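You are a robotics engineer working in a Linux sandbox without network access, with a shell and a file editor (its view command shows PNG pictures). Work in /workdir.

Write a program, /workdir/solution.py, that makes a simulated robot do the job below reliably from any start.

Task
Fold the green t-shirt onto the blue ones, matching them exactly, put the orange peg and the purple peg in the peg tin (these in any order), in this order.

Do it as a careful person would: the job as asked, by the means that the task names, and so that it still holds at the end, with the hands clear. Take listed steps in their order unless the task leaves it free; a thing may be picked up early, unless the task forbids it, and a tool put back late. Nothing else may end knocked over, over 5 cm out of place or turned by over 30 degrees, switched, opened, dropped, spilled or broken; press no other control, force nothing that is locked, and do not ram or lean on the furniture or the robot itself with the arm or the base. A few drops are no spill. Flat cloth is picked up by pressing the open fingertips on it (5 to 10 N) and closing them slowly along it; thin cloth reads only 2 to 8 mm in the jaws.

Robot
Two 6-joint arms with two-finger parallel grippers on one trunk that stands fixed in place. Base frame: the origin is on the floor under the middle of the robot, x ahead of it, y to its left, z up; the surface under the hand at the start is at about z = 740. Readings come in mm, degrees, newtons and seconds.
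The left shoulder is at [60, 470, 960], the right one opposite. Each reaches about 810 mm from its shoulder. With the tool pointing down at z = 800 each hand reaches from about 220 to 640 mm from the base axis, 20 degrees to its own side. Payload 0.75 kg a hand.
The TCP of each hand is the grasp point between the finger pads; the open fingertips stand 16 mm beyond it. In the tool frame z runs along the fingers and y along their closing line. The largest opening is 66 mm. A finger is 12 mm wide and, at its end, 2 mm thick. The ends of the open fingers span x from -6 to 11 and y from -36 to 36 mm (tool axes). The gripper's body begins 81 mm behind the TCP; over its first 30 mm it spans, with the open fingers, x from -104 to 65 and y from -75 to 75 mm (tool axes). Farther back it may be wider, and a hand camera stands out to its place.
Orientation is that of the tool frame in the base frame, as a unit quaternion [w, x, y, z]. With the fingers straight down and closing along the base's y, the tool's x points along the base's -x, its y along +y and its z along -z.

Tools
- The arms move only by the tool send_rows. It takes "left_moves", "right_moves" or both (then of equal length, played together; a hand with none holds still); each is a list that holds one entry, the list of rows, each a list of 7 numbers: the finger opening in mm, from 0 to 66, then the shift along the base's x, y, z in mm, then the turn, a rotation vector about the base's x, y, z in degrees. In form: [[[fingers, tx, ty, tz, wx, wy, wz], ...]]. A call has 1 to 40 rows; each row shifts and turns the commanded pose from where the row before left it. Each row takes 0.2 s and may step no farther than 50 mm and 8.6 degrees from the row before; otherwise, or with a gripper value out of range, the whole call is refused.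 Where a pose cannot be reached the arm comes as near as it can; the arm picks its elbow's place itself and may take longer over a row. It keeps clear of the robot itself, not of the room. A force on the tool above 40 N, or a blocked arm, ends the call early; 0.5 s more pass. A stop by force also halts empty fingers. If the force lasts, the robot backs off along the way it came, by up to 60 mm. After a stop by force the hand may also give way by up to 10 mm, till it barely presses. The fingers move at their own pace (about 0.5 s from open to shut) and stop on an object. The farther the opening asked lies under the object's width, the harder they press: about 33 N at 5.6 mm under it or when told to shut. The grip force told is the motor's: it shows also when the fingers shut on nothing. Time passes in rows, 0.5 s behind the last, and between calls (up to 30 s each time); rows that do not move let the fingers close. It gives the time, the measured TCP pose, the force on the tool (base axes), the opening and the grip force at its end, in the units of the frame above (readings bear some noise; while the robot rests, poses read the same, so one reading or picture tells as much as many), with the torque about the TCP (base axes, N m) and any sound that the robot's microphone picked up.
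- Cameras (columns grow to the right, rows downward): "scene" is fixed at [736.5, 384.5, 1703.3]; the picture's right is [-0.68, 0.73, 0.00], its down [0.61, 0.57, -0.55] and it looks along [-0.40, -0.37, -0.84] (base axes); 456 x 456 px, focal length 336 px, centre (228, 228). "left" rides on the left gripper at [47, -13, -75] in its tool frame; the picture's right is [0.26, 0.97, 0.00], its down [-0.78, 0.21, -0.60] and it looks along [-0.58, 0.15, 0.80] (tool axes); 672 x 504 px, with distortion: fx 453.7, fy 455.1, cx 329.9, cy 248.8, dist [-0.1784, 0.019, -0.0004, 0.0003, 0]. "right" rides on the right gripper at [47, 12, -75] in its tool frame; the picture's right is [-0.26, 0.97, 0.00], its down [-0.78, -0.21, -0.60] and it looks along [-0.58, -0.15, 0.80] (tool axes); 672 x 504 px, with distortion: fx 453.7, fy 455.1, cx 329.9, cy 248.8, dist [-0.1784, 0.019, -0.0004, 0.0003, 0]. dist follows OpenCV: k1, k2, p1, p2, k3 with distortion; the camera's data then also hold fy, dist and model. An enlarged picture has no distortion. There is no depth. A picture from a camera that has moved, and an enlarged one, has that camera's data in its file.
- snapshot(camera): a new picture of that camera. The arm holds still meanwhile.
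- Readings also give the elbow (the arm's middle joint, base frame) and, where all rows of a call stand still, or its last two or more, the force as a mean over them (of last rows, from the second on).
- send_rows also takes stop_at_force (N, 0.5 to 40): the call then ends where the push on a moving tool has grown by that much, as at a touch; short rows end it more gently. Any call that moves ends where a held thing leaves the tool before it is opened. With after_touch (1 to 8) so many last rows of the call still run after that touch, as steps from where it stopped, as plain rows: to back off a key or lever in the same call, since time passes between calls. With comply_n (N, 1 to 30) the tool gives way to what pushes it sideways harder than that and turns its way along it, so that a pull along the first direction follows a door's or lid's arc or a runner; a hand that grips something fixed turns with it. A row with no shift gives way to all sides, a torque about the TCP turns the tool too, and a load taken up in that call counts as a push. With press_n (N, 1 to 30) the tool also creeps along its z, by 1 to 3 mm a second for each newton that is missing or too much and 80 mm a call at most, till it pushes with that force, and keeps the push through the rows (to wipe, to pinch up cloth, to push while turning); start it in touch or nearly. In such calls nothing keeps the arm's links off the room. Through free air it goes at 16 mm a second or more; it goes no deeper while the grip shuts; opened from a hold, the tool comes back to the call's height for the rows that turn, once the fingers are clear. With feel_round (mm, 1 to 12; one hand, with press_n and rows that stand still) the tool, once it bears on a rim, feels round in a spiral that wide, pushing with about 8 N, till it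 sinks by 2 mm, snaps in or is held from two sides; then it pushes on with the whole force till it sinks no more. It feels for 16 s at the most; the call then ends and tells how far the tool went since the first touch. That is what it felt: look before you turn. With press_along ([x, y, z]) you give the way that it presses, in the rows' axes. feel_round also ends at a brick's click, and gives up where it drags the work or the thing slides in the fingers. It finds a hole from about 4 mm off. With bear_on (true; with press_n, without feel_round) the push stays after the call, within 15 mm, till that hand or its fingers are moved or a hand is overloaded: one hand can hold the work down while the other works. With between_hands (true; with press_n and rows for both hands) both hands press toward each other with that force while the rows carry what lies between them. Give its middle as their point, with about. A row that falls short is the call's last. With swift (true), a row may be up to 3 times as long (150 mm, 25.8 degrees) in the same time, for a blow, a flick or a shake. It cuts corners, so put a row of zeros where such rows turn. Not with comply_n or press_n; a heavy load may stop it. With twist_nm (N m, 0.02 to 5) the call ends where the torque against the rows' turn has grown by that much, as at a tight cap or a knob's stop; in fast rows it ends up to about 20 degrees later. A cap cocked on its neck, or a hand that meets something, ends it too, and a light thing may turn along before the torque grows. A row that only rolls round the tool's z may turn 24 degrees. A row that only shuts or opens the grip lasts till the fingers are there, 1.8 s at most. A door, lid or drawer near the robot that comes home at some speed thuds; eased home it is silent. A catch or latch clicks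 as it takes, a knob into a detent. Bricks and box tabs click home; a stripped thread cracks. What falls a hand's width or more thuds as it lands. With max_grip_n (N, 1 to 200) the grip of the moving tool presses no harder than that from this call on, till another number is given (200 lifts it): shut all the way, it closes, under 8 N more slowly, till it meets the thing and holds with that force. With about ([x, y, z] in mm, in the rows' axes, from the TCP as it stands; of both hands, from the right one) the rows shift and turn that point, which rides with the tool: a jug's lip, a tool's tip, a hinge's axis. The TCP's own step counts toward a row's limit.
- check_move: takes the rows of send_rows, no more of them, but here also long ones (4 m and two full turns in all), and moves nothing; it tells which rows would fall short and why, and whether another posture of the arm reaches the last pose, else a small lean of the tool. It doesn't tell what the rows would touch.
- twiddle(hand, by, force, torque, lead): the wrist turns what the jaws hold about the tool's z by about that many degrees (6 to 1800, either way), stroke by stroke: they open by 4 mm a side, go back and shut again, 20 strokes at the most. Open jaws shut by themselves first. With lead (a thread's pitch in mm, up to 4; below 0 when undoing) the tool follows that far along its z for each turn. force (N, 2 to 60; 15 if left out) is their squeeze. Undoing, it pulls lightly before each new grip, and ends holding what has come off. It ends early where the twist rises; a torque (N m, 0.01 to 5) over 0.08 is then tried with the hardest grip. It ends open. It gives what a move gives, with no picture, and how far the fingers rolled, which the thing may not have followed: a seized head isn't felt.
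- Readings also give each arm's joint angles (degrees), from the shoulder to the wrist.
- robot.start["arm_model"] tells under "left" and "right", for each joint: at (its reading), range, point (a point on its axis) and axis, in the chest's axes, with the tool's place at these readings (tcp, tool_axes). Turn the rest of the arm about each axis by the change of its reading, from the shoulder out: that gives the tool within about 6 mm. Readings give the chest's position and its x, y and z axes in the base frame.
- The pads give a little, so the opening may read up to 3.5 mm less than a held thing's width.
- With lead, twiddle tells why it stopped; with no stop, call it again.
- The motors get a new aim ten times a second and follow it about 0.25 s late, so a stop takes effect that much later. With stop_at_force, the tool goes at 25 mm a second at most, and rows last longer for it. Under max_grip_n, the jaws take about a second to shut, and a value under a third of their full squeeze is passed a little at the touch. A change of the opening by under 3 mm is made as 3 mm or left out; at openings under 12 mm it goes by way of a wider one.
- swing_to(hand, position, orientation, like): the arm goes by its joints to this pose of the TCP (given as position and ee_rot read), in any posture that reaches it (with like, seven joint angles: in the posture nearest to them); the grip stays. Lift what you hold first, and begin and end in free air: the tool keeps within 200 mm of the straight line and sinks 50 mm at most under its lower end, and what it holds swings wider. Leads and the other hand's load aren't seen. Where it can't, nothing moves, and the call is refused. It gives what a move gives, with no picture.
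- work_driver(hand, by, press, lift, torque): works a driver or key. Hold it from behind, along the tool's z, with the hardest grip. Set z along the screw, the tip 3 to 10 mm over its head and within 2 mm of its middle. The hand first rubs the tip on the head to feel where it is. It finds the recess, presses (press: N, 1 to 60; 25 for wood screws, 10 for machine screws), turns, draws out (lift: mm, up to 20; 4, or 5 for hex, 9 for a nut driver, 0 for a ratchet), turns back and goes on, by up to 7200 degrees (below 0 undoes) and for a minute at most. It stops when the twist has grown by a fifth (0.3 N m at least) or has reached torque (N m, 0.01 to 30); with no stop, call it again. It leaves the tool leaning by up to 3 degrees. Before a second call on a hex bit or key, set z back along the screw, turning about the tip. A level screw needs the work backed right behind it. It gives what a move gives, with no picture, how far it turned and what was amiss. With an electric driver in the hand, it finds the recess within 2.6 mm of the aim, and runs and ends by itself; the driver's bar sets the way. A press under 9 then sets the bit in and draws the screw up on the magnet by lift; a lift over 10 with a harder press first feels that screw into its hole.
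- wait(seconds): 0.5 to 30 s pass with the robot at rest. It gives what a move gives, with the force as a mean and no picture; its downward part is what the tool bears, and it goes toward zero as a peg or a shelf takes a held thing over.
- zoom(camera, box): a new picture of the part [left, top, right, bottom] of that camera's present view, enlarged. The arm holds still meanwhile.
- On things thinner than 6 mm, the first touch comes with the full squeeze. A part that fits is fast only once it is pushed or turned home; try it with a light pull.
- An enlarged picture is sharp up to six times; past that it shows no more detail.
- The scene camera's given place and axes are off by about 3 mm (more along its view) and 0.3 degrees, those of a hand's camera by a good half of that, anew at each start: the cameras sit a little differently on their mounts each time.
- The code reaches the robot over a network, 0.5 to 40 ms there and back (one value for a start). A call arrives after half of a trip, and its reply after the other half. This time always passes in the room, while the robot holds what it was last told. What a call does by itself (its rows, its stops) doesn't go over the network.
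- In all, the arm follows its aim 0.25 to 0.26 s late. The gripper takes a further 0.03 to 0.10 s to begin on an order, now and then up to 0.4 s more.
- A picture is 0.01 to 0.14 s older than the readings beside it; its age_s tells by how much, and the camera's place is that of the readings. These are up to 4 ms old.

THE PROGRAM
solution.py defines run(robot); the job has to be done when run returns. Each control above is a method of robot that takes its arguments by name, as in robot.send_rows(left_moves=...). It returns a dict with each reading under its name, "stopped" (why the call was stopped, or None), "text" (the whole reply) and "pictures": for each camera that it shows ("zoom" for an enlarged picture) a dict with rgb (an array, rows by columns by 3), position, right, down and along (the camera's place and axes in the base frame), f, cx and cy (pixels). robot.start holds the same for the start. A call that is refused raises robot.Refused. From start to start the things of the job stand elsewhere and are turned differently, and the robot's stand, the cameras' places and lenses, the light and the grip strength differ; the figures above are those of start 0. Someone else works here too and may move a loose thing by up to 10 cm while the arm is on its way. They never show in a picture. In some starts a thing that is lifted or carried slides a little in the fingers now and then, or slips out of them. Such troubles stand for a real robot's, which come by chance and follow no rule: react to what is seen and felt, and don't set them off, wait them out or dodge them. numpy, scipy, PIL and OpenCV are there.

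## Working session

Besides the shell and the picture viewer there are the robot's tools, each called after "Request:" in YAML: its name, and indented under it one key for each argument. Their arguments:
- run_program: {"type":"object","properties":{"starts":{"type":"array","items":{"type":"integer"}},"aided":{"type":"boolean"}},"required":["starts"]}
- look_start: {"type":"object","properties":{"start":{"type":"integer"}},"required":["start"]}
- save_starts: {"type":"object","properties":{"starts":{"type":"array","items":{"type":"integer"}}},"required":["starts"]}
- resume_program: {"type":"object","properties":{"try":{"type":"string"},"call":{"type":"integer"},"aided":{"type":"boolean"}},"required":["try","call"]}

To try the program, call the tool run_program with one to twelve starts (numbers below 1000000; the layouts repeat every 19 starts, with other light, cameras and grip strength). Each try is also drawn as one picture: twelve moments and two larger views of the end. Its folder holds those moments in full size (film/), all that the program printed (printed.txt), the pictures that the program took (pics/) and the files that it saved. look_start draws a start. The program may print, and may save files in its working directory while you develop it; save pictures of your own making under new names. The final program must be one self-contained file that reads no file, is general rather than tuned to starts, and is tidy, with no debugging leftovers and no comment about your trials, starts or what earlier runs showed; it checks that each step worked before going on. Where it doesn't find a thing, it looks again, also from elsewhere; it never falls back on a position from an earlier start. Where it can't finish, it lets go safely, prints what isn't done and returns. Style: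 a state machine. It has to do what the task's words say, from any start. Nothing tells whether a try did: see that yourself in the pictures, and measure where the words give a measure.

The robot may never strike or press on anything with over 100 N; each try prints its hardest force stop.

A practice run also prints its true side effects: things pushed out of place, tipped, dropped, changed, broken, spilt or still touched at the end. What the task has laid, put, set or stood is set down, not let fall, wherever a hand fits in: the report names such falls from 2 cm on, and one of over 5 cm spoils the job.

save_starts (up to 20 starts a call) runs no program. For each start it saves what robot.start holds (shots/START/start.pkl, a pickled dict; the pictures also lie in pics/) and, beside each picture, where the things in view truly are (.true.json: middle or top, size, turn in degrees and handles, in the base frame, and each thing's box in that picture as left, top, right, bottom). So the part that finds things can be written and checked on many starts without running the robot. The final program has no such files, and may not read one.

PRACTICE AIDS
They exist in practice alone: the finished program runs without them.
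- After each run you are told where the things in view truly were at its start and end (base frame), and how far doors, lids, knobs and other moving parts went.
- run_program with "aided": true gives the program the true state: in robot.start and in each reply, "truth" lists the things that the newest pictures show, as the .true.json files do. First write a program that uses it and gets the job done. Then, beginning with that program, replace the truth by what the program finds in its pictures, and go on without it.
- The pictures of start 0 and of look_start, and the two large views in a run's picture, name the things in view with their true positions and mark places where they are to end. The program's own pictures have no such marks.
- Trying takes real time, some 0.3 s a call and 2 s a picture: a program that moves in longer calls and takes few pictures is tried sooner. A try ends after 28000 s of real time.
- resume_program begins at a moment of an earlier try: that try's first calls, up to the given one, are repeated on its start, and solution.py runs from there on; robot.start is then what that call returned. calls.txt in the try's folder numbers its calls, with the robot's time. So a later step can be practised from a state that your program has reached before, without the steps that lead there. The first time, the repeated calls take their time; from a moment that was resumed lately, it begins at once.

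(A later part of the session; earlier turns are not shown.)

```bash
cd /workdir; cat dev/p4_job.py
```

```text
# ---------------------------------------------------------------- the job

PEGS = ("orange", "purple")
SHIRT_REGION = (150, 760, -480, 320)
STRIP_REGION = (160, 720, -480, 200)
PILE_REGION = (150, 600, -760, -220)
TIN_REGION = (360, 800, -700, -180)
PEG_REGIONS = ((150, 720, -160, 580), (150, 760, -720, -100))
# Looks at the open shirt: at which (u, v), with what roll and lean of the hand, leaning which way.
CALIBRATION_LOOKS = ((260, 170, -90, 35, -60), (360, 180, -45, 20, 30), (40, 150, 0, 50, -90),
                     (360, 180, 45, 20, 0), (360, 180, 45, 50, -60))

FOLDING_PLACES = ((208, -2), (204, 10), (202, 22))  # of the shirt: both hands reach every fold
SLEEVE_GRIPS = ((336, 228), (328, 223), (320, 218))  # (u, v) near a sleeve's end
SLEEVE_OPENING = 42.0
SIDE_CREASE = 95.0   # v of the side folds
HEM_CREASE = 212.0   # u about which the hem half turns
HEM_LANDING = -8.0   # v at which its middle is laid
STACK_BITE = 44.0    # how far in from its side the folded shirt is taken
STACK_GRIP = 127.0   # and how far from its fold
STACK_LEAN = 34.0
STACK_DRAW = np.array([-8.0, -26.0])  # for the cloth that the turn takes up and the arm's lag
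STACK_SKEW = -3.0    # for the collar that trails
# The turn onto the pile: share of the way across, height of the fingertips, lean of the hand.
STACK_ARC = ((0.04, 49, -35), (0.16, 87, -30), (0.32, 112, -15), (0.5, 126, 0), (0.66, 138, 15),
             (0.8, 146, 28), (0.9, 124, 38), (0.96, 92, 46), (1, 68, 50))
CLOTH, BOTH_HALVES, PEG_WIDTH = 0.6, 6.3, 9.0  # the least that the jaws read on each

RELAY = spot(340, 0)          # both hands reach a peg that lies here
TIN_APPROACH = spot(520, -150)  # from here on the way to the tin is clear of the pile
PEG_CARRY = 38.0


class State(Enum):
    CALIBRATE = auto()
    INSPECT = auto()
    CLEAR_PEGS = auto()
    CENTRE_SHIRT = auto()
    FOLD_RIGHT = auto()
    FOLD_LEFT = auto()
    FOLD_HEM = auto()
    BRING_ALONGSIDE = auto()
    STACK = auto()
    CHECK_STACK = auto()
    FETCH_PEG = auto()
    STOW_PEG = auto()
    CHECK_TIN = auto()
    WITHDRAW = auto()
    DONE = auto()


AFTER_STAGE = ((OPEN, State.CLEAR_PEGS), (ONE_SIDE, State.FOLD_LEFT), (STRIP, State.FOLD_HEM),
               (PACKET, State.BRING_ALONGSIDE))
# Where the job is taken up after a move was stopped; from other states, at INSPECT.
AFTER_STOP = {State.CALIBRATE: State.CALIBRATE, State.STACK: State.CHECK_STACK,
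              State.CHECK_STACK: State.CHECK_STACK, State.FETCH_PEG: State.FETCH_PEG,
              State.STOW_PEG: State.CHECK_TIN, State.CHECK_TIN: State.CHECK_TIN,
              State.WITHDRAW: State.WITHDRAW}
MOST_VISITS = {State.INSPECT: 30, State.CLEAR_PEGS: 20, State.CENTRE_SHIRT: 14,
               State.BRING_ALONGSIDE: 12, State.FETCH_PEG: 30, State.STOW_PEG: 14,
               State.CHECK_TIN: 16, State.CHECK_STACK: 10}  # of other states, 5


class Job:
    """The state machine. Each state's method does one step and names the next state."""

    def __init__(self, robot):
        self.rig = Rig(robot)
        self.attempt = 0
        self.expected = [(OPEN, SHIRT_REGION)]  # stages the shirt may be at, the likeliest first
        self.shirt = self.pile = self.tin = self.doubted_tin = self.peg = None
        self.extent = None  # of the folded shirt: its least and greatest (u, v)
        self.slides = 0
        self.stacked = False
        self.pegs_left = list(PEGS)

    def run(self, state=State.CALIBRATE):
        visits = Counter()
        while state is not State.DONE:
            visits[state] += 1
            self.attempt = visits[state]
            if self.attempt > MOST_VISITS.get(state, 5):
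                raise Trouble(f"the step {state.name} does not succeed")
            try:
                state = getattr(self, state.name.lower())()
            except Stopped:
                self.let_go()
                state = AFTER_STOP.get(state, State.INSPECT)

    def undone(self):
        shirt = [] if self.stacked else ["folding the green t-shirt neatly onto the blue ones"]
        return shirt + [f"putting the {colour} peg in the tin" for colour in self.pegs_left]

    def let_go(self):
        """Set down what the hands hold, open them and draw them clear."""
        for hand, arm in self.rig.arm.items():
            if arm.holds(CLOTH):
                with suppress(Stopped):
                    self.rig.move(hand, Step(rows=25), press=3)
            if arm.tip[2] < TABLE + 150:
                back = arm.tip + arm.turn.apply([0, 0, -35])
                with suppress(Stopped):
                    self.rig.move(hand, Step(arm.tip, opening=np.clip(arm.width, 24, 66)), Step())
                with suppress(Stopped):
                    self.rig.move(hand, Step(back, stride=15), Step(back + 80 * UP))

    def withdraw(self):
        self.rig.park(TIN_REGION)
        return State.DONE

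    # ---- finding things

    def views(self, region, height):
        """Views of a region: from the scene camera, then from a hand that looks down on it."""
        self.rig.park(region)
        yield self.rig.scene_view(region, height)
        x, y = np.mean(region[:2]), np.mean(region[2:])
        hand = "left" if y > 0 else "right"
        quarter = (region[3] - region[2]) / 4
        for across in (0, quarter, -quarter):
            tip = spot(np.clip(x - 110, 310, 450), SIDE[hand] * max(SIDE[hand] * (y + across), 20), 250)
            self.rig.travel(hand, tip, fingers_down(0, 18, 180), opening=66)
            yield self.rig.hand_view(hand, region, height)

    def find(self, name, see, regions, height):
        for region in regions:
            for view in self.views(region, height):
                found = see(view)
                if found is not None:
                    return found
        raise Trouble(f"the {name} is not to be seen")

    def find_shirt(self, stage, region):
        return self.find("shirt", lambda view: see_shirt(view, stage), [region, SHIRT_REGION],
                         np.mean(stage.heights))

    def find_peg(self, colour):
        return self.find(colour + " peg", lambda view: see_peg(view, colour), PEG_REGIONS, 8)

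    def find_tin(self):
        """The tin, its u pointing to the robot's right."""
        tin = self.find("tin", see_tin, [TIN_REGION], 30)
        return Frame(tin.x, tin.y, wrap(tin.yaw + 70, 180) - 70)

    def calibrate(self):
        """Learn how the arms' readings and the scene camera are off, from looks at the open shirt."""
        def from_scene():
            self.rig.park(SHIRT_REGION)
            view = self.rig.scene_view(SHIRT_REGION, 3)
            return None, None, view.eye, rays_to_rim(view, 90)

        frame = self.find_shirt(OPEN, SHIRT_REGION).frame
        sightings = [from_scene()]
        for u, v, roll, lean, toward in CALIBRATION_LOOKS:
            routes = {}
            for hand, side in SIDE.items():
                point = frame.at(u, side * v)
                heading = self.rig.arm[hand].heading(point)
                turn = fingers_down(heading + side * roll, lean, heading + side * toward)
                tip = point + turn.apply(FINGERTIPS - CAMERA - 270 * CLEAR_SIGHT)
                routes[hand] = self.rig.route(hand, tip, turn, opening=66)
            self.rig.play(routes, settle=True)
            for hand, arm in self.rig.arm.items():
                view = self.rig.hand_view(hand, SHIRT_REGION, 3)
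                sightings.append((hand, arm.joints, view.eye, rays_to_rim(view, 60)))
        sightings.append(from_scene())
        agreed = self.rig.calibrate([s for s in sightings if len(s[-1]) > 20], frame)
        return State.INSPECT if agreed or self.attempt >= 3 else State.CALIBRATE

    def inspect(self):
        """See how far the folding has got, and go on from there."""
        seen = []
        for stage, region in self.expected:
            shirt = see_shirt(next(self.views(region, np.mean(stage.heights))), stage)
            seen += [shirt] if shirt else []
            if shirt and shirt.share > 0.92:
                break
        self.shirt = max(seen or [self.find_shirt(*self.expected[0])], key=lambda shirt: shirt.share)
        if self.shirt.share < 0.55 or np.any(self.shirt.widths > 140):
            raise Trouble("the shirt does not lie as it should")
        return next(state for stage, state in AFTER_STAGE if stage is self.shirt.stage)

    # ---- making room

    def room_by_tin(self, frame, grip=SLEEVE_GRIPS[0]):
        """How far the outer finger keeps from the tin's rim when it takes the right sleeve."""
        finger = [(grip[0] + u, -grip[1] - SLEEVE_OPENING - v) for u in (-18, 0, 18) for v in (0, 25)]
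        return from_polygon(frame.to_base(finger), self.tin.to_base(TIN.outline))[0].min()

    def pull_needed(self):
        """The shift that brings the open shirt within reach of both hands and clear of the tin."""
        frame = self.shirt.frame
        for x, y in FOLDING_PLACES:
            pull = np.array([x - frame.x, y - frame.at(SLEEVE_GRIPS[0][0], 0)[1], 0])
            if self.room_by_tin(frame.shifted(pull)) > 15:
                break
        roomy = self.room_by_tin(frame, SLEEVE_GRIPS[-1]) > 10 or np.linalg.norm(pull) < 8
        return np.zeros(3) if roomy and abs(pull[0]) < 13 and -16 < pull[1] < 16 else pull

    def room_for(self, peg):
        """How far a peg lies from where the shirt is pulled and its left sleeve taken."""
        pull = self.pull_needed()
        points = peg.to_base([(u, 0) for u in (-44, -22, 0, 22, 44)])
        gaps = [from_polygon(points, self.shirt.outline() + t * pull[:2])[0].min()
                for t in np.linspace(0, 1, 6)]
        u, v = SLEEVE_GRIPS[0]
        finger = self.shirt.frame.at(u, v + SLEEVE_OPENING + 4) + pull
        return min(*gaps, np.linalg.norm(points - finger[:2], axis=1).min() - 12)

    def clear_pegs(self):
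        """Set aside a peg that lies in the way of the folding."""
        pegs = {colour: self.find_peg(colour) for colour in PEGS}
        self.tin = self.find_tin()
        for colour, peg in pegs.items():
            if self.room_for(peg) < 24:
                other = next(p for c, p in pegs.items() if c != colour)
                places = [Frame(x, y, peg.yaw) for x in range(300, 580, 30) for y in range(240, 540, 30)]
                places = [p for p in places if self.room_for(p) > 60 and not p.near(other, 125, 180)]
                place = min(places, key=lambda p: np.hypot(p.x - peg.x, p.y - peg.y))
                if self.pick_peg("left", colour, peg, [self.shirt.outline(), other.to_base(PEG.outline)]):
                    self.set_peg("left", place.at(0, 0))
                return State.INSPECT
        return State.CENTRE_SHIRT

    def centre_shirt(self):
        """Slide the shirt by its leading part, under the fingertips of one hand."""
        pull = self.pull_needed()
        length = np.linalg.norm(pull)
        if length == 0 or (self.attempt > 4 and length < 30):
            return State.FOLD_RIGHT
        start = self.shirt.frame.at(SHIRT_MIDDLE, 0) + 130 * pull / length
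        hand = "left" if start[1] > -70 else "right"
        arm = self.rig.arm[hand]
        self.rig.travel(hand, start + 45 * UP, fingers_down(arm.heading(start)), opening=50)
        self.touch_down(hand, start)
        self.rig.move(hand, Step(arm.aim + pull * (1 + 6 / length), stride=14), press=5)
        self.rig.move(hand, Step(np.r_[arm.tip[:2], TABLE + 60], stride=20))
        return State.INSPECT

    # ---- handling cloth

    def touch_down(self, hand, tip, force=6):
        self.rig.move(hand, Step(tip + 20 * UP, stride=20), Step(tip + 7 * UP, rows=2))
        self.rig.move(hand, Step(rows=5), press=force)

    def pinch(self, hand, grip, inward, turn, opening, bite=None, thickness=0.0, least=CLOTH):
        """Pin the cloth at grip with one finger and sweep its edge up with the other.

        A close look first corrects the place: by the outline, or by the edge that lies bite outside.
        Returns where the grip was made, or None if the edge wasn't there or the jaws read too thin.
        """
        arm, across = self.rig.arm[hand], turn.apply([0, 1, 0])
        back = across * np.sign(across @ way(inward)) * (-1, -1, 1)
        hover = grip + back * opening / 2 + thickness / 2 * UP
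        self.rig.travel(hand, hover + 65 * UP, turn, opening)
        self.rig.move(hand, Step(hover + 40 * UP, rows=2), settle=True)
        view = self.rig.hand_view(hand, around(hover, 65 + 1.25 * thickness), 5 + thickness / 3)
        shift = (see_shift(view, self.shirt.outline()) if bite is None
                 else see_edge(view, grip - bite * way(inward), inward))
        if shift is not None:
            grip = grip + shift
        elif self.attempt == 1:
            return None
        self.touch_down(hand, grip + back * opening / 2)
        closing = arm.aim + max(arm.push - 12, 0) * arm.give() * UP - back * (opening - 13) / 2
        with suppress(Stopped):
            self.rig.move(hand, Step(closing, opening=13, rows=3),
                          Step(closing - 6.5 * back * (1, 1, 0), opening=0), Step(rows=2),
                          press=None if back[2] > 0.25 else 6)
        if arm.holds(least, 14):
            return grip
        outside = arm.tip - (bite or 0) * way(inward)
        self.rig.move(hand, Step(arm.tip + 2 * UP), Step(opening=25), Step(),
                      Step(outside + 20 * UP, stride=15), Step(outside + 90 * UP))
        return None

    def fold_side(self, hand, u, v):
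        """Carry a sleeve over the body in a low arc; that side of the shirt rolls in after it."""
        frame, side, arm = self.shirt.frame, SIDE[hand], self.rig.arm[hand]
        inward, ahead = way(frame.yaw - side * 90), way(frame.yaw)
        grip = self.pinch(hand, frame.at(u, side * v), bearing(inward), fingers_down(frame.yaw),
                          SLEEVE_OPENING)
        if grip is None:
            return
        radius = v - SIDE_CREASE - 5
        arc = []
        for angle in np.radians(np.arange(22.5, 181, 22.5)):
            done = (1 - np.cos(angle)) / 2
            arc.append(Step(grip + (5 + 2 * radius * done) * inward + 20 * done ** 2 * ahead
                            + (4 + 28 * done + radius / 2 * np.sin(angle)) * UP, stride=25))
        self.rig.move(hand, *arc)
        beyond = arm.aim + 22 * inward - 8 * ahead
        self.rig.move(hand, Step(opening=35), Step(), Step(beyond, stride=15),
                      Step(beyond + 70 * UP - 30 * way(arm.heading(beyond))))

    def fold_right(self):
        self.expected = [(ONE_SIDE, STRIP_REGION), (OPEN, SHIRT_REGION)]
        roomy = [grip for grip in SLEEVE_GRIPS if self.room_by_tin(self.shirt.frame, grip) > 10]
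        self.fold_side("right", *(roomy[0] if roomy else SLEEVE_GRIPS[-1]))
        return State.INSPECT

    def fold_left(self):
        self.expected = [(STRIP, STRIP_REGION), (ONE_SIDE, SHIRT_REGION)]
        self.fold_side("left", *SLEEVE_GRIPS[0])
        return State.INSPECT

    def fold_hem(self):
        """Take both edges near the hem and turn that half over like a page, rolling the wrists."""
        frame = self.shirt.frame
        self.expected = [(PACKET, around(frame.at(SHIRT_LENGTH - FOLDED_LENGTH / 2, 0), 180)),
                         (STRIP, STRIP_REGION)]
        nearest = min(frame.at(0, v)[0] for v in (-70, 70))
        u = max(40, BODY_FRONT + 60 - nearest)
        first_pitch = np.clip((BODY_FRONT + 90 - nearest - u) / 2, 0, 15)
        bite = 26 if self.attempt == 1 else 33

        def turn(hand, lean, done):
            pitch = first_pitch - (first_pitch + 12) * done
            return tilt(pitch, frame.yaw + 180) * fingers_down(
                frame.yaw + SIDE[hand] * (190 * done - 12), lean, frame.yaw - SIDE[hand] * 90)

        grips = {}
        for hand in ("right", "left"):
            inward = frame.yaw - SIDE[hand] * 90
            edge = frame.at(u, SIDE[hand] * self.shirt.half_width(u))
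            grip = self.pinch(hand, edge + bite * way(inward), inward, turn(hand, 5, 0), bite + 21, bite)
            if grip is None:
                self.release_edges(grips)
                return State.INSPECT
            grips[hand] = grip - 5 * way(inward)
            self.rig.move(hand, Step(grips[hand] + 16 * UP + 6 * way(frame.yaw), turn(hand, 48, 0), rows=9))
        radius = HEM_CREASE - u
        astray = frame.to_own(sum(grips.values()) / 2)[1] - HEM_LANDING
        arcs = {hand: [] for hand in grips}
        for angle in range(15, 181, 15):
            done, rise = angle / 180, np.sin(np.radians(angle))
            shift = ((6 * (1 - done) + radius * (1 - np.cos(np.radians(angle)))) * way(frame.yaw)
                     - astray * done * way(frame.yaw + 90) + (16 + 19 * done + 0.65 * radius * rise) * UP)
            for hand, grip in grips.items():
                arcs[hand].append(Step(grip + shift, turn(hand, 48 + 32 * rise, done)))
        try:
            self.rig.play(arcs)
        except Stopped:
            reached = np.argmin([np.linalg.norm(step.tip - self.rig.arm["right"].tip) for step in arcs["right"]])
            self.rig.play({hand: arc[reached::-1] for hand, arc in arcs.items()})
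        self.release_edges(grips)
        return State.INSPECT

    def release_edges(self, hands):
        paths = {}
        for hand in hands:
            place, out = self.rig.arm[hand].aim, way(self.shirt.frame.yaw + SIDE[hand] * 85)
            paths[hand] = [Step(opening=24), Step(), Step(place + 45 * out + 18 * UP, stride=15),
                           Step(place + 80 * out + 90 * UP)]
        if paths:
            self.rig.play(paths)

    def bring_alongside(self):
        """Slide the folded shirt under the fingertips to the pile's side."""
        self.pile = self.find("pile", see_pile, [PILE_REGION], 25)
        if self.shirt.frame.near(self.pile, FOLDED_WIDTH + 90, 180):
            self.pile = see_pile(self.rig.overhead_view("right", self.pile, 30)) or self.pile
            view = self.rig.overhead_view("right", self.shirt.frame, 20)
            self.shirt = see_shirt(view, PACKET) or self.shirt
            self.extent = see_extent(view, self.shirt.frame)
        frame, arm = self.shirt.frame, self.rig.arm["right"]
        start, goal = frame.at(0, 0), self.pile.at(0, FOLDED_WIDTH + 15)
        goal[0] = max(goal[0], BODY_FRONT + FOLDED_LENGTH / 2 + 12)
        angle, length = self.pile.yaw - frame.yaw, np.linalg.norm(goal - start)
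        self.expected = [(PACKET, around((start + goal) / 2, 180 + length / 2))]
        if self.extent is not None and length < 22 + 3 * self.slides and abs(angle) < 6 + self.slides:
            return State.STACK
        self.slides += 1
        yaw = arm.heading(start) - angle / 2
        self.rig.travel("right", start + 70 * UP, fingers_down(yaw), opening=66)
        self.touch_down("right", start + 12 * UP, force=8)
        level, steps = (arm.aim[2] - TABLE) * UP, []
        end = goal + level + 12 * (goal - start) / length
        if start[0] > end[0] + 60:
            steps = [Step(spot(end[0] + 30, max(start[1] - 80, end[1])) + level, stride=15)]
        self.rig.move("right", *steps, Step(end, fingers_down(yaw + angle), stride=15), press=8)
        self.rig.move("right", Step(np.r_[arm.tip[:2], TABLE + 80], stride=20))
        self.expected = [(PACKET, around(goal, 180))]
        return State.INSPECT

    def stack(self):
        """Take the folded shirt by its far side and turn it over onto the pile like a page."""
        shirt, frame, pile, arm = self.shirt, self.shirt.frame, self.pile, self.rig.arm["right"]
        fold, collar = self.extent[:, 0]
        half, bite = FOLDED_WIDTH / 2, STACK_BITE + 3 * min(self.attempt - 1, 2)
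        if self.pinch("right", frame.at(fold + STACK_GRIP, shirt.widths[0] - bite), frame.yaw - 90,
                      fingers_down(frame.yaw, STACK_LEAN, frame.yaw - 90), 66, bite, thickness=40,
                      least=BOTH_HALVES if self.attempt < 3 else CLOTH) is None:
            return State.INSPECT
        new_fold = max((fold - collar) / 2, BODY_FRONT + 10 + 1.3 * abs(pile.yaw) - pile.x)
        start = pile.to_own(arm.aim)
        end = STACK_DRAW + (new_fold + frame.to_own(arm.tip)[0] - fold, bite - half)
        arc = []
        for done, height, lean in STACK_ARC:
            place, yaw = start + (end - start) * (min(done / 0.66, 1), done), pile.yaw + STACK_SKEW * done
            arc.append(Step(pile.at(*place, height), fingers_down(yaw, lean, yaw + 90), stride=16))
        self.rig.move("right", *arc[:-1], settle=True)
        self.rig.move("right", arc[-1])
        back = arm.aim_turn.apply([0, 0, -1])
        self.rig.move("right", Step(opening=24), Step(), Step(arm.aim + 55 * back - 15 * UP, stride=15),
                      Step(arm.aim + 80 * back + 60 * UP))
        return State.CHECK_STACK

    def check_stack(self):
        """Measure from above how the green shirt's edges lie to those of the blue ones."""
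        view = self.rig.overhead_view("right", self.pile, 55)
        pile = see_pile_again(view, self.pile)
        extent, half = see_extent(view, pile), np.array([FOLDED_LENGTH, FOLDED_WIDTH]) / 2
        if extent is None or np.any(np.abs(extent.mean(0)) > half):
            return State.INSPECT
        self.pile, self.extent = pile, extent
        off = np.abs(np.abs(extent) - half).max()
        if off > 40:
            raise Trouble(f"the green shirt lies {off:.0f} mm off an edge of the pile")
        self.stacked = True
        return State.FETCH_PEG

    # ---- handling pegs

    def peg_grip(self, hand, peg, obstacles):
        """Where along a peg, and with what turn, the hand takes it with most room."""
        def room(along):
            fingers = peg.to_base([(along, v) for v in (-24, 24)])
            gaps = [from_polygon(fingers, outline)[0].min() for outline in obstacles]
            return min(*gaps, peg.at(along, 0)[0] - BODY_FRONT - 35, 20) - abs(along) / 10

        tip = peg.at(max((0, -10, 10, -20, 20), key=room), 0, 3)
        heading = self.rig.arm[hand].heading(tip)
        yaw = heading + wrap(peg.yaw - heading, 180)
        turns = [fingers_down(yaw, lean, 180) for lean in (0, 8, 16, 24)]
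        return tip, next((turn for turn in turns if clears_body(tip, turn)), turns[-1])

    def pick_peg(self, hand, colour, peg, obstacles=()):
        """Take a peg up off the table. False if it is no longer there or was missed."""
        arm = self.rig.arm[hand]
        for _ in range(4):
            tip, turn = self.peg_grip(hand, peg, obstacles)
            self.rig.travel(hand, tip + 75 * UP, turn, opening=46)
            self.rig.move(hand, Step(tip + 50 * UP, rows=2), settle=True)
            expected, peg = peg, see_peg(self.rig.hand_view(hand, around(tip, 150), 8), colour)
            if peg is None:
                return False
            if peg.near(expected, 20, 15):
                break
        tip, turn = self.peg_grip(hand, peg, obstacles)
        self.rig.move(hand, Step(tip + 30 * UP, turn, rows=2))
        self.touch_down(hand, tip, force=3)
        tip[2] = arm.tip[2] + 4
        slant = abs(arm.turn.apply([0, 1, 0])[2])
        self.rig.move(hand, Step(tip, rows=2), Step(tip - 12 * slant * UP, opening=22, rows=2),
                      Step(opening=0), Step())
        if arm.holds(PEG_WIDTH):
            clear = np.r_[max(tip[0], BODY_FRONT + 90), tip[1:]]
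            self.rig.move(hand, Step(tip + 12 * UP, rows=2), Step(clear + 12 * UP, stride=20),
                          Step(clear + PEG_CARRY * UP, rows=2))
        if arm.holds(PEG_WIDTH):
            return True
        self.rig.move(hand, Step(opening=46), Step(arm.aim + 70 * UP))
        return False

    def set_peg(self, hand, place):
        """Carry the peg low to a place on the table and set it down there."""
        arm = self.rig.arm[hand]
        legs = 1 + int(np.linalg.norm(place - arm.aim) / 200)
        for waypoint in np.linspace(arm.aim, place + PEG_CARRY * UP, legs + 1)[1:]:
            self.rig.move(hand, Step(waypoint, stride=30), settle=True)
        if arm.holds(PEG_WIDTH):
            self.touch_down(hand, place + 5 * UP, force=3)
        self.release_peg(hand)

    def release_peg(self, hand):
        arm = self.rig.arm[hand]
        level = np.r_[arm.aim[:2], arm.tip[2]]
        self.rig.move(hand, Step(level), Step(opening=22), Step(level + 25 * UP, rows=2),
                      Step(level + 85 * UP, stride=30))

    def fetch_peg(self):
        """Bring the next peg to where the right hand reaches it."""
        pegs = {colour: self.find_peg(colour) for colour in self.pegs_left}
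        reach = {colour: np.linalg.norm((peg.at(0, 0) - self.rig.arm["right"].shoulder)[:2])
                 for colour, peg in pegs.items()}
        self.pegs_left.sort(key=reach.get)
        colour, *others = self.pegs_left
        self.peg = colour, pegs[colour], [pegs[other].to_base(PEG.outline) for other in others]
        if reach[colour] < 590 or pegs[colour].y < 0:
            return State.STOW_PEG
        if self.pick_peg("left", *self.peg):
            self.set_peg("left", RELAY)
        return State.FETCH_PEG

    def stow_peg(self):
        """Set the next peg down in the tin, lengthwise, each peg on its own side."""
        colour, peg, obstacles = self.peg
        arm, across = self.rig.arm["right"], 10 if len(self.pegs_left) > 1 else -10
        self.tin = tin = self.find_tin()
        if not self.pick_peg("right", colour, peg, obstacles + [tin.to_base(TIN.outline)]):
            return State.FETCH_PEG
        if arm.aim[1] > TIN_APPROACH[1]:
            self.rig.travel("right", TIN_APPROACH + PEG_CARRY * UP, fingers_down(tin.yaw), height=PEG_CARRY)
        self.rig.travel("right", tin.at(-52, across, 72), fingers_down(tin.yaw), height=72)
        seen = see_tin_again(self.rig.hand_view("right", around(tin.at(0, 0), 130), TIN.high), tin)
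        if seen is None and not (self.doubted_tin and self.doubted_tin.near(tin, 8, 5)):
            self.doubted_tin = tin
            return self.take_peg_back()
        self.tin = tin = seen or tin
        self.rig.move("right", Step(tin.at(0, across, 76), fingers_down(tin.yaw), stride=20),
                      Step(tin.at(0, across, 60), rows=3), settle=True)
        self.rig.move("right", Step(rows=20), press=3)
        if arm.tip[2] > TABLE + 32:
            return self.take_peg_back()
        self.release_peg("right")
        return State.CHECK_TIN

    def take_peg_back(self):
        """Lay the peg down on the free table, to look again with empty hands."""
        self.rig.move("right", Step(np.r_[self.rig.arm["right"].aim[:2], TABLE + 76], stride=20),
                      Step(TIN_APPROACH + 76 * UP), Step(TIN_APPROACH + PEG_CARRY * UP))
        self.set_peg("right", TIN_APPROACH)
        return State.FETCH_PEG

    def check_tin(self):
        """Look into the tin, and count what is not seen in it as still to be put there."""
        for _ in range(2):
            self.rig.travel("right", self.tin.at(-55, 0, 150), fingers_down(self.tin.yaw), opening=66)
            view = self.rig.hand_view("right", around(self.tin.at(0, 0), 130), TIN.high)
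            tin = see_tin_again(view, self.tin)
            if tin is not None:
                break
            self.tin = self.find_tin()
        self.pegs_left = [c for c in self.pegs_left if not see_in_tin(view, tin or self.tin, c)]
        return State.FETCH_PEG if self.pegs_left else State.WITHDRAW


def run(robot):
    job = Job(robot)
    try:
        job.run()
    except (Trouble, robot.Refused) as trouble:
        with suppress(Trouble, robot.Refused):
            job.let_go()
        print(f"Stopped because {trouble}. Not done: {', '.join(job.undone()) or 'parking the hands'}.")
```

```bash
cd /workdir; cat dev/p1_base.py dev/p2_see.py
```

```text
"""Fold the green t-shirt onto the pile of blue ones, then put both pegs in the tin.

Lengths are in mm and angles in degrees, in the robot's base frame unless said otherwise.
"""
from collections import Counter
from contextlib import suppress
from dataclasses import dataclass
from enum import Enum, auto
from itertools import zip_longest

import cv2
import numpy as np
from scipy.optimize import least_squares
from scipy.spatial.transform import Rotation

TABLE = 740.0
UP = np.array([0.0, 0.0, 1.0])
SIDE = {"left": 1, "right": -1}
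BODY_FRONT, BODY_HEIGHTS = 180.0, (776.0, 840.0)  # the robot's trunk overhangs the table


class Trouble(Exception):
    """The job cannot be carried on."""


class Stopped(Exception):
    """A move ended early: the tool met something, or what it held slipped out."""


# ---------------------------------------------------------------- geometry

def way(angle):
    """The level unit vector at this angle from the base's x."""
    return np.array([np.cos(np.radians(angle)), np.sin(np.radians(angle)), 0.0])


def bearing(vector):
    return float(np.degrees(np.arctan2(vector[1], vector[0])))


def wrap(angle, period=360):
    return (angle + period / 2) % period - period / 2


def spot(x, y, height=0.0):
    return np.array([x, y, TABLE + height])


def tilt(lean, toward):
    """The rotation that swings downward fingers by lean toward a direction."""
    return Rotation.from_rotvec(np.radians(lean) * way(toward - 90))


def fingers_down(yaw=0.0, lean=0.0, toward=0.0):
    """Fingers pointing down and closing across the direction yaw, then leaned."""
    return tilt(lean, toward) * Rotation.from_euler("yz", [180, yaw], degrees=True)


@dataclass
class Frame:
    """A thing's own axes on the table: u along its yaw, v to the left of that."""
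    x: float
    y: float
    yaw: float

    def at(self, u, v, height=0.0):
        return spot(self.x, self.y, height) + u * way(self.yaw) + v * way(self.yaw + 90)

    def axes(self):
        return np.array([way(self.yaw)[:2], way(self.yaw + 90)[:2]])

    def to_base(self, points):
        return np.asarray(points) @ self.axes() + (self.x, self.y)

    def to_own(self, points):
        return (np.asarray(points)[..., :2] - (self.x, self.y)) @ self.axes().T

    def shifted(self, by):
        return Frame(self.x + by[0], self.y + by[1], self.yaw)

    def near(self, other, gap, angle):
        """Whether another frame lies as this one does, end for end or not."""
        return (np.hypot(self.x - other.x, self.y - other.y) < gap
                and abs(wrap(self.yaw - other.yaw, 180)) < angle)


def from_polygon(points, polygon):
    """For each point: how far it lies outside a clockwise polygon, and the nearest side's way."""
    sides = np.roll(polygon, -1, axis=0) - polygon
    lengths = np.linalg.norm(sides, axis=1) + 1e-9
    ways = sides / lengths[:, None]
    offsets = np.asarray(points, float)[:, None, :2] - polygon
    along = np.clip((offsets * ways).sum(-1), 0, lengths)
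    gaps = np.linalg.norm(offsets - along[..., None] * ways, axis=-1)
    across = ways[:, 0] * offsets[..., 1] - ways[:, 1] * offsets[..., 0]
    nearest = (gaps - 1e-6 * np.abs(across)).argmin(1)
    each = np.arange(len(offsets))
    return np.copysign(gaps[each, nearest], across[each, nearest]), ways[nearest]


# ---------------------------------------------------------------- the things' shapes

SHIRT_LENGTH = 451.0
SHIRT_MIDDLE = 235.0
NECK = [(440, 65), (451, 54), (440, 35), (434, 12)]
OPEN_SIDE = [(0, 166.5), (264, 167), (247, 203), (337, 258), (346, 252), (409, 140)]
FOLDED_LENGTH, FOLDED_WIDTH = 229.0, 189.0


def mirrored(left, right=None):
    """A clockwise outline from its left half, listed from back to front."""
    return np.array(left + [(u, -v) for u, v in reversed(right or left)], float)


@dataclass
class Solid:
    """A thing whose outline, in its own frame, stands between two heights."""
    outline: np.ndarray
    low: float
    high: float
    grounds: tuple = ("wood",)

    @property
    def size(self):
        return np.ptp(self.outline, axis=0)


PILE = Solid(mirrored([(-112, 72), (-100, 85), (82, 88), (95, 62), (106, 50), (97, 22)]), 7, 36)
TIN = Solid(mirrored([(-64, 35), (-57, 42), (57, 42), (64, 35)]), 4, 45)
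PEG = Solid(mirrored([(-43, 7.5), (43, 7.5)]), 3, 13, ("wood", "green", "blue"))


def folded_side(near, far):
    """A side folded in, by its half width at the hem and at the shoulder."""
    return [(0, near), (440 - (far - 65) * 0.42, far)]


def open_shape():
    """The shirt's outline in its own frame: u from the hem to the collar."""
    return mirrored(OPEN_SIDE + NECK)


def one_side_shape(near, far):
    return mirrored(OPEN_SIDE + NECK, folded_side(near, far) + NECK)


def strip_shape(near, far):
    return mirrored(folded_side(near, far) + NECK)


def packet_shape(half_width):
    """The fully folded shirt, about its middle."""
    collar = [(u - SHIRT_LENGTH + FOLDED_LENGTH / 2, v)
              for u, v in folded_side(0, half_width)[1:] + NECK]
    return mirrored([(-FOLDED_LENGTH / 2, half_width)] + collar)


@dataclass
class Stage:
    """A stage of the folding: the outline, how many half widths it takes, its edges' heights."""
    shape: callable
    widths: int
    heights: tuple


OPEN = Stage(open_shape, 0, (2, 4))
ONE_SIDE = Stage(one_side_shape, 2, (3, 7))
STRIP = Stage(strip_shape, 2, (5, 13))
PACKET = Stage(packet_shape, 1, (6, 19))


# ---------------------------------------------------------------- seeing

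def project(picture, points):
    """The pixels at which points show in a picture (far outside it if they don't)."""
    rays = np.asarray(points, float) - picture["position"]
    depth = np.maximum(rays @ picture["along"], 1e-3)
    x, y = rays @ picture["right"] / depth, rays @ picture["down"] / depth
    if picture.get("dist") is not None:
        k1, k2, p1, p2, k3 = picture["dist"]
        r2 = np.minimum(x * x + y * y, 1.6)
        gain = 1 + r2 * (k1 + r2 * (k2 + r2 * k3))
        x, y = (x * gain + 2 * p1 * x * y + p2 * (r2 + 2 * x * x),
                y * gain + 2 * p2 * x * y + p1 * (r2 + 2 * y * y))
    return np.stack([picture["cx"] + picture["f"] * x,
                     picture["cy"] + picture.get("fy", picture["f"]) * y], -1)


def corrected(picture, shift, turn):
    """The picture with its camera's place and axes put right."""
    axes = {name: turn.apply(np.array(picture[name], float)) for name in ("right", "down", "along")}
    return {**picture, **axes, "position": picture["position"] + shift}


def around(point, reach):
    """A square region of the table: (least x, most x, least y, most y)."""
    return point[0] - reach, point[0] + reach, point[1] - reach, point[1] + reach


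def distance_to(mask):
    return cv2.distanceTransform(np.uint8(~mask), cv2.DIST_L2, 3)


class TopView:
    """A picture redrawn from straight above, a pixel to the mm, and sorted by colour."""

    def __init__(self, picture, region, height):
        self.eye = np.asarray(picture["position"], float)
        self.z = TABLE + height
        x, y = np.mgrid[region[0]:region[1], region[2]:region[3]]
        self.corner = np.array([region[0], region[2]])
        pixels = np.float32(project(picture, np.dstack([x, y, np.full(x.shape, self.z)])) - 0.5)
        size = np.array(picture["rgb"].shape[1::-1])
        seen = ((pixels > 1) & (pixels < size - 2)).all(-1)
        for z in BODY_HEIGHTS:
            seen &= x + (self.eye[0] - x) * max(z - self.z, 0) / (self.eye[2] - self.z) > BODY_FRONT
        pixels = np.clip(pixels, 0, size - 1).astype(np.float32)
        self.rgb = cv2.remap(picture["rgb"], pixels, None, cv2.INTER_LINEAR)
        smooth = cv2.GaussianBlur(np.float32(self.rgb) / 255, (0, 0), 1.0)
        hue, depth, light = cv2.split(cv2.cvtColor(smooth, cv2.COLOR_RGB2HSV))
        self.hue = hue = (hue + 25) % 360 - 25

        def tint(low, high, least_depth, least_light):
            return seen & (hue > low) & (hue < high) & (depth > least_depth) & (light > least_light)

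        lit_wood = tint(24, 66, 0.2, 0.42)

        def of_wood(values, otherwise):
            return np.median(values[lit_wood]) if lit_wood.any() else otherwise

        redness = np.log((smooth[..., 0] + 0.02) / (smooth[..., 1] + 0.02))
        shade = np.clip((0.92 - light / of_wood(light, 0.8)) / 0.22, 0, 1)
        ruddy = redness > of_wood(redness, 0.2) + 0.19 + 0.12 * shade
        usual = of_wood(depth, 0.4)
        self.colour = {
            "green": tint(72, 165, 0.25, 0.09),
            "blue": tint(195, 240, 0.24, 0.07),
            "purple": tint(250, 335, 0.22, 0.12),
            "red": tint(-25, 14, 0.45, 0.12),
            "orange": tint(5, 36, 0.45, 0.2) & ruddy,
            "wood": tint(13, 66, 0.55 * usual, 0.42) | tint(13, 66, 0.8 * usual, 0.16),
        }

    def patches(self, colour, least_area):
        """The patches of a colour, holes filled, the largest first."""
        mask = cv2.morphologyEx(np.uint8(self.colour[colour]), cv2.MORPH_OPEN, np.ones((3, 3)))
        mask = cv2.morphologyEx(mask, cv2.MORPH_CLOSE, np.ones((5, 5)))
        rims = cv2.findContours(mask, cv2.RETR_EXTERNAL, cv2.CHAIN_APPROX_NONE)[0]
        rims = sorted((r for r in rims if cv2.contourArea(r) >= least_area),
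                      key=cv2.contourArea, reverse=True)
        return [cv2.drawContours(np.zeros_like(mask), [r], -1, 1, -1) > 0 for r in rims]

    def all_patches(self, colour, least_area):
        return np.any([np.zeros(self.hue.shape, bool), *self.patches(colour, least_area)], axis=0)

    def points(self, mask):
        return np.argwhere(mask) + self.corner

    def rim(self, patch, grounds=("wood",)):
        """Points where a patch truly ends: not where the robot or the picture's edge cuts it."""
        ground = np.any([self.colour[g] for g in grounds], axis=0) & ~patch
        ground = cv2.morphologyEx(np.uint8(ground), cv2.MORPH_OPEN, np.ones((4, 4))) > 0
        to_patch, to_ground = distance_to(patch), distance_to(ground)
        own = to_patch <= to_ground
        return self.points(own & (distance_to(~own) < 1.2) & (to_ground < 7)).astype(float)

    def silhouette(self, solid, frame):
        """The outline that a solid has in this view: each side from its foot or from its top."""
        corners = frame.to_base(solid.outline)
        ends = np.stack([corners, np.roll(corners, -1, axis=0)], 1) - self.eye[:2]
        (ax, ay), (bx, by) = ends.transpose(1, 2, 0)
        height = np.where(ay * bx > ax * by, solid.high, solid.low)
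        scale = (self.eye[2] - self.z) / (self.eye[2] - TABLE - height)
        return (self.eye[:2] + ends * scale[:, None, None]).reshape(-1, 2)


@dataclass
class Fit:
    """An outline laid over rim points."""
    values: np.ndarray  # x, y, yaw and whatever else was left free
    share: float        # of the points that lie on the outline
    hold: float         # mm of rim that fix it in its loosest direction

    @property
    def frame(self):
        return Frame(*self.values[:3])


def fit_outline(points, outline, guesses, near=6.0):
    """Lay outline(*values) over the points from each guess; all its sides may shrink a little."""
    if len(points) < 36:
        return Fit(np.array(guesses[0], float), 0.0, 0.0)
    every = max(3.0, len(points) / 250)
    points = np.random.default_rng(0).permutation(points)[:int(len(points) / every)]

    def misses(values, guess):
        gaps = from_polygon(points, outline(*values[:-1]))[0] - values[-1]
        return np.r_[gaps, 0.03 * (values[:-1] - guess), [0.15 * values[-1]] * 100]

    results = []
    for guess in guesses:
        values = np.r_[guess, 0.0]
        for scale in (4 * near, near / 2):
            result = least_squares(misses, values, loss="cauchy", f_scale=scale,
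                                   max_nfev=30, args=(guess,))
            values = result.x
        results.append(result)
    best = min(results, key=lambda result: result.cost).x
    gaps, ways = from_polygon(points, outline(*best[:-1]))
    on = ways[np.abs(gaps - best[-1]) < near]
    return Fit(best[:-1], len(on) / len(points), every * np.linalg.eigvalsh(on.T @ on)[0])


def see_solid(view, colour, solid, yaws=None):
    """The frame of a solid of this colour, or None. Without yaws it may lie any way."""
    length, width = solid.size
    for patch in view.patches(colour, length * width / 4)[:4]:
        points = view.points(patch)
        if len(points) > 3.5 * length * width:
            continue
        axis = bearing(np.linalg.eigh(np.cov(points.T))[1][:, 1])
        guesses = [(*(points.mean(0) + shift * way(yaw)[:2]), yaw)
                   for yaw in yaws or (axis, axis + 45, axis + 90, axis + 135) for shift in (-20, 20)]
        fit = fit_outline(view.rim(patch, solid.grounds),
                          lambda *v: view.silhouette(solid, Frame(*v)), guesses, min(7, width / 3.5))
        if fit.share > 0.6 and fit.hold > width / 4:
            return Frame(*fit.values[:2], wrap(fit.values[2], 180))
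    return None


def see_peg(view, colour):
    return see_solid(view, colour, PEG)


def see_pile(view):
    return see_solid(view, "blue", PILE, yaws=(-15, 15))


def see_pile_again(view, pile):
    """The pile's frame, shifted sideways to fit what shows of it under the green shirt."""
    across = way(pile.yaw + 90)
    fit = fit_outline(view.rim(view.all_patches("blue", 200)),
                      lambda shift: view.silhouette(PILE, pile.shifted(shift * across)), [(0.0,)])
    return pile.shifted(fit.values[0] * across) if fit.share > 0.6 and abs(fit.values[0]) < 20 else pile


def see_tin(view):
    return see_solid(view, "red", TIN)


def see_tin_again(view, tin):
    """The tin's frame from the part of it that shows past the fingers, or None if it has gone."""
    fit = fit_outline(view.rim(view.all_patches("red", 120)),
                      lambda *v: view.silhouette(TIN, Frame(*v)), [(tin.x, tin.y, tin.yaw)], near=4.0)
    return fit.frame if fit.share > 0.7 and fit.hold > 12 and fit.frame.near(tin, 25, 12) else None


def see_in_tin(view, tin, colour):
    """Whether a peg shows through the tin's mouth, in a view drawn at the height of its rim."""
    peg, red = view.colour[colour], view.colour["red"]
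    if colour == "orange" and red.any():
        peg = peg & (view.hue > np.median(view.hue[red]) + 7)
    points = view.points(cv2.morphologyEx(np.uint8(peg), cv2.MORPH_OPEN, np.ones((3, 3))) > 0)
    return (np.abs(tin.to_own(points)) < TIN.size / 2 - 4).all(1).sum() > 120


def see_extent(view, frame):
    """The least and the greatest (u, v) of the folded shirt in a frame, or None."""
    patches = view.patches("green", FOLDED_LENGTH * FOLDED_WIDTH / 3)
    return np.percentile(frame.to_own(view.points(patches[0])), (0.05, 99.95), axis=0) if patches else None


def shirt_rim(view):
    return view.rim(view.all_patches("green", 1500), ("wood", "blue"))


def rays_to_rim(view, most):
    """Rays from the camera to points on the shirt's rim, leaving out those seen at a slant."""
    rim = shirt_rim(view)
    rays = np.c_[rim, np.full(len(rim), view.z)] - view.eye
    rays = rays[np.linalg.norm(rays, axis=1) < -2 * rays[:, 2]]
    return np.random.default_rng(0).permutation(rays)[:most]


@dataclass
class Shirt:
    """The shirt as it lies: its stage, frame and half widths, and how much of its rim fits those."""
    stage: Stage
    frame: Frame
    widths: np.ndarray
    share: float

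    def outline(self):
        return self.frame.to_base(self.stage.shape(*self.widths))

    def half_width(self, u):
        return float(np.interp(u, *self.stage.shape(*self.widths)[:2].T))


def see_shirt(view, stage):
    """The shirt, taken to be at this stage, or None if too little of it shows."""
    def outline(x, y, yaw, *widths):
        return view.silhouette(Solid(stage.shape(*widths), *stage.heights), Frame(x, y, yaw))

    points = shirt_rim(view)
    if len(points) < 180:
        return None
    widths = [FOLDED_WIDTH / 2] * stage.widths
    usual = stage.shape(*widths)
    centre = (usual.min(0) + usual.max(0)) / 2
    middle = (points.min(0) + points.max(0)) / 2
    guesses = [(*(middle - Frame(0, 0, yaw).to_base(centre)), yaw, *widths) for yaw in (-15, 0, 15)]
    fit = fit_outline(points, outline, guesses, near=8.0)
    return Shirt(stage, fit.frame, fit.values[3:], fit.share) if fit.hold > 40 else None


def see_edge(view, edge, inward):
    """The shift from the point edge to where the shirt's rim runs in a close view, or None."""
    depth, along = Frame(*edge[:2], inward).to_own(shirt_rim(view)).T
    near = (np.abs(along) < 40) & (np.abs(depth) < 45)
    return np.median(depth[near]) * way(inward) if near.sum() > 15 else None


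def see_shift(view, outline):
    """The shift from the outline to where the shirt's rim runs in a close view, or None."""
    fit = fit_outline(shirt_rim(view), lambda x, y: outline + (x, y), [(0.0, 0.0)])
    return np.r_[fit.values, 0] if fit.share > 0.5 and np.linalg.norm(fit.values) < 40 else None
```

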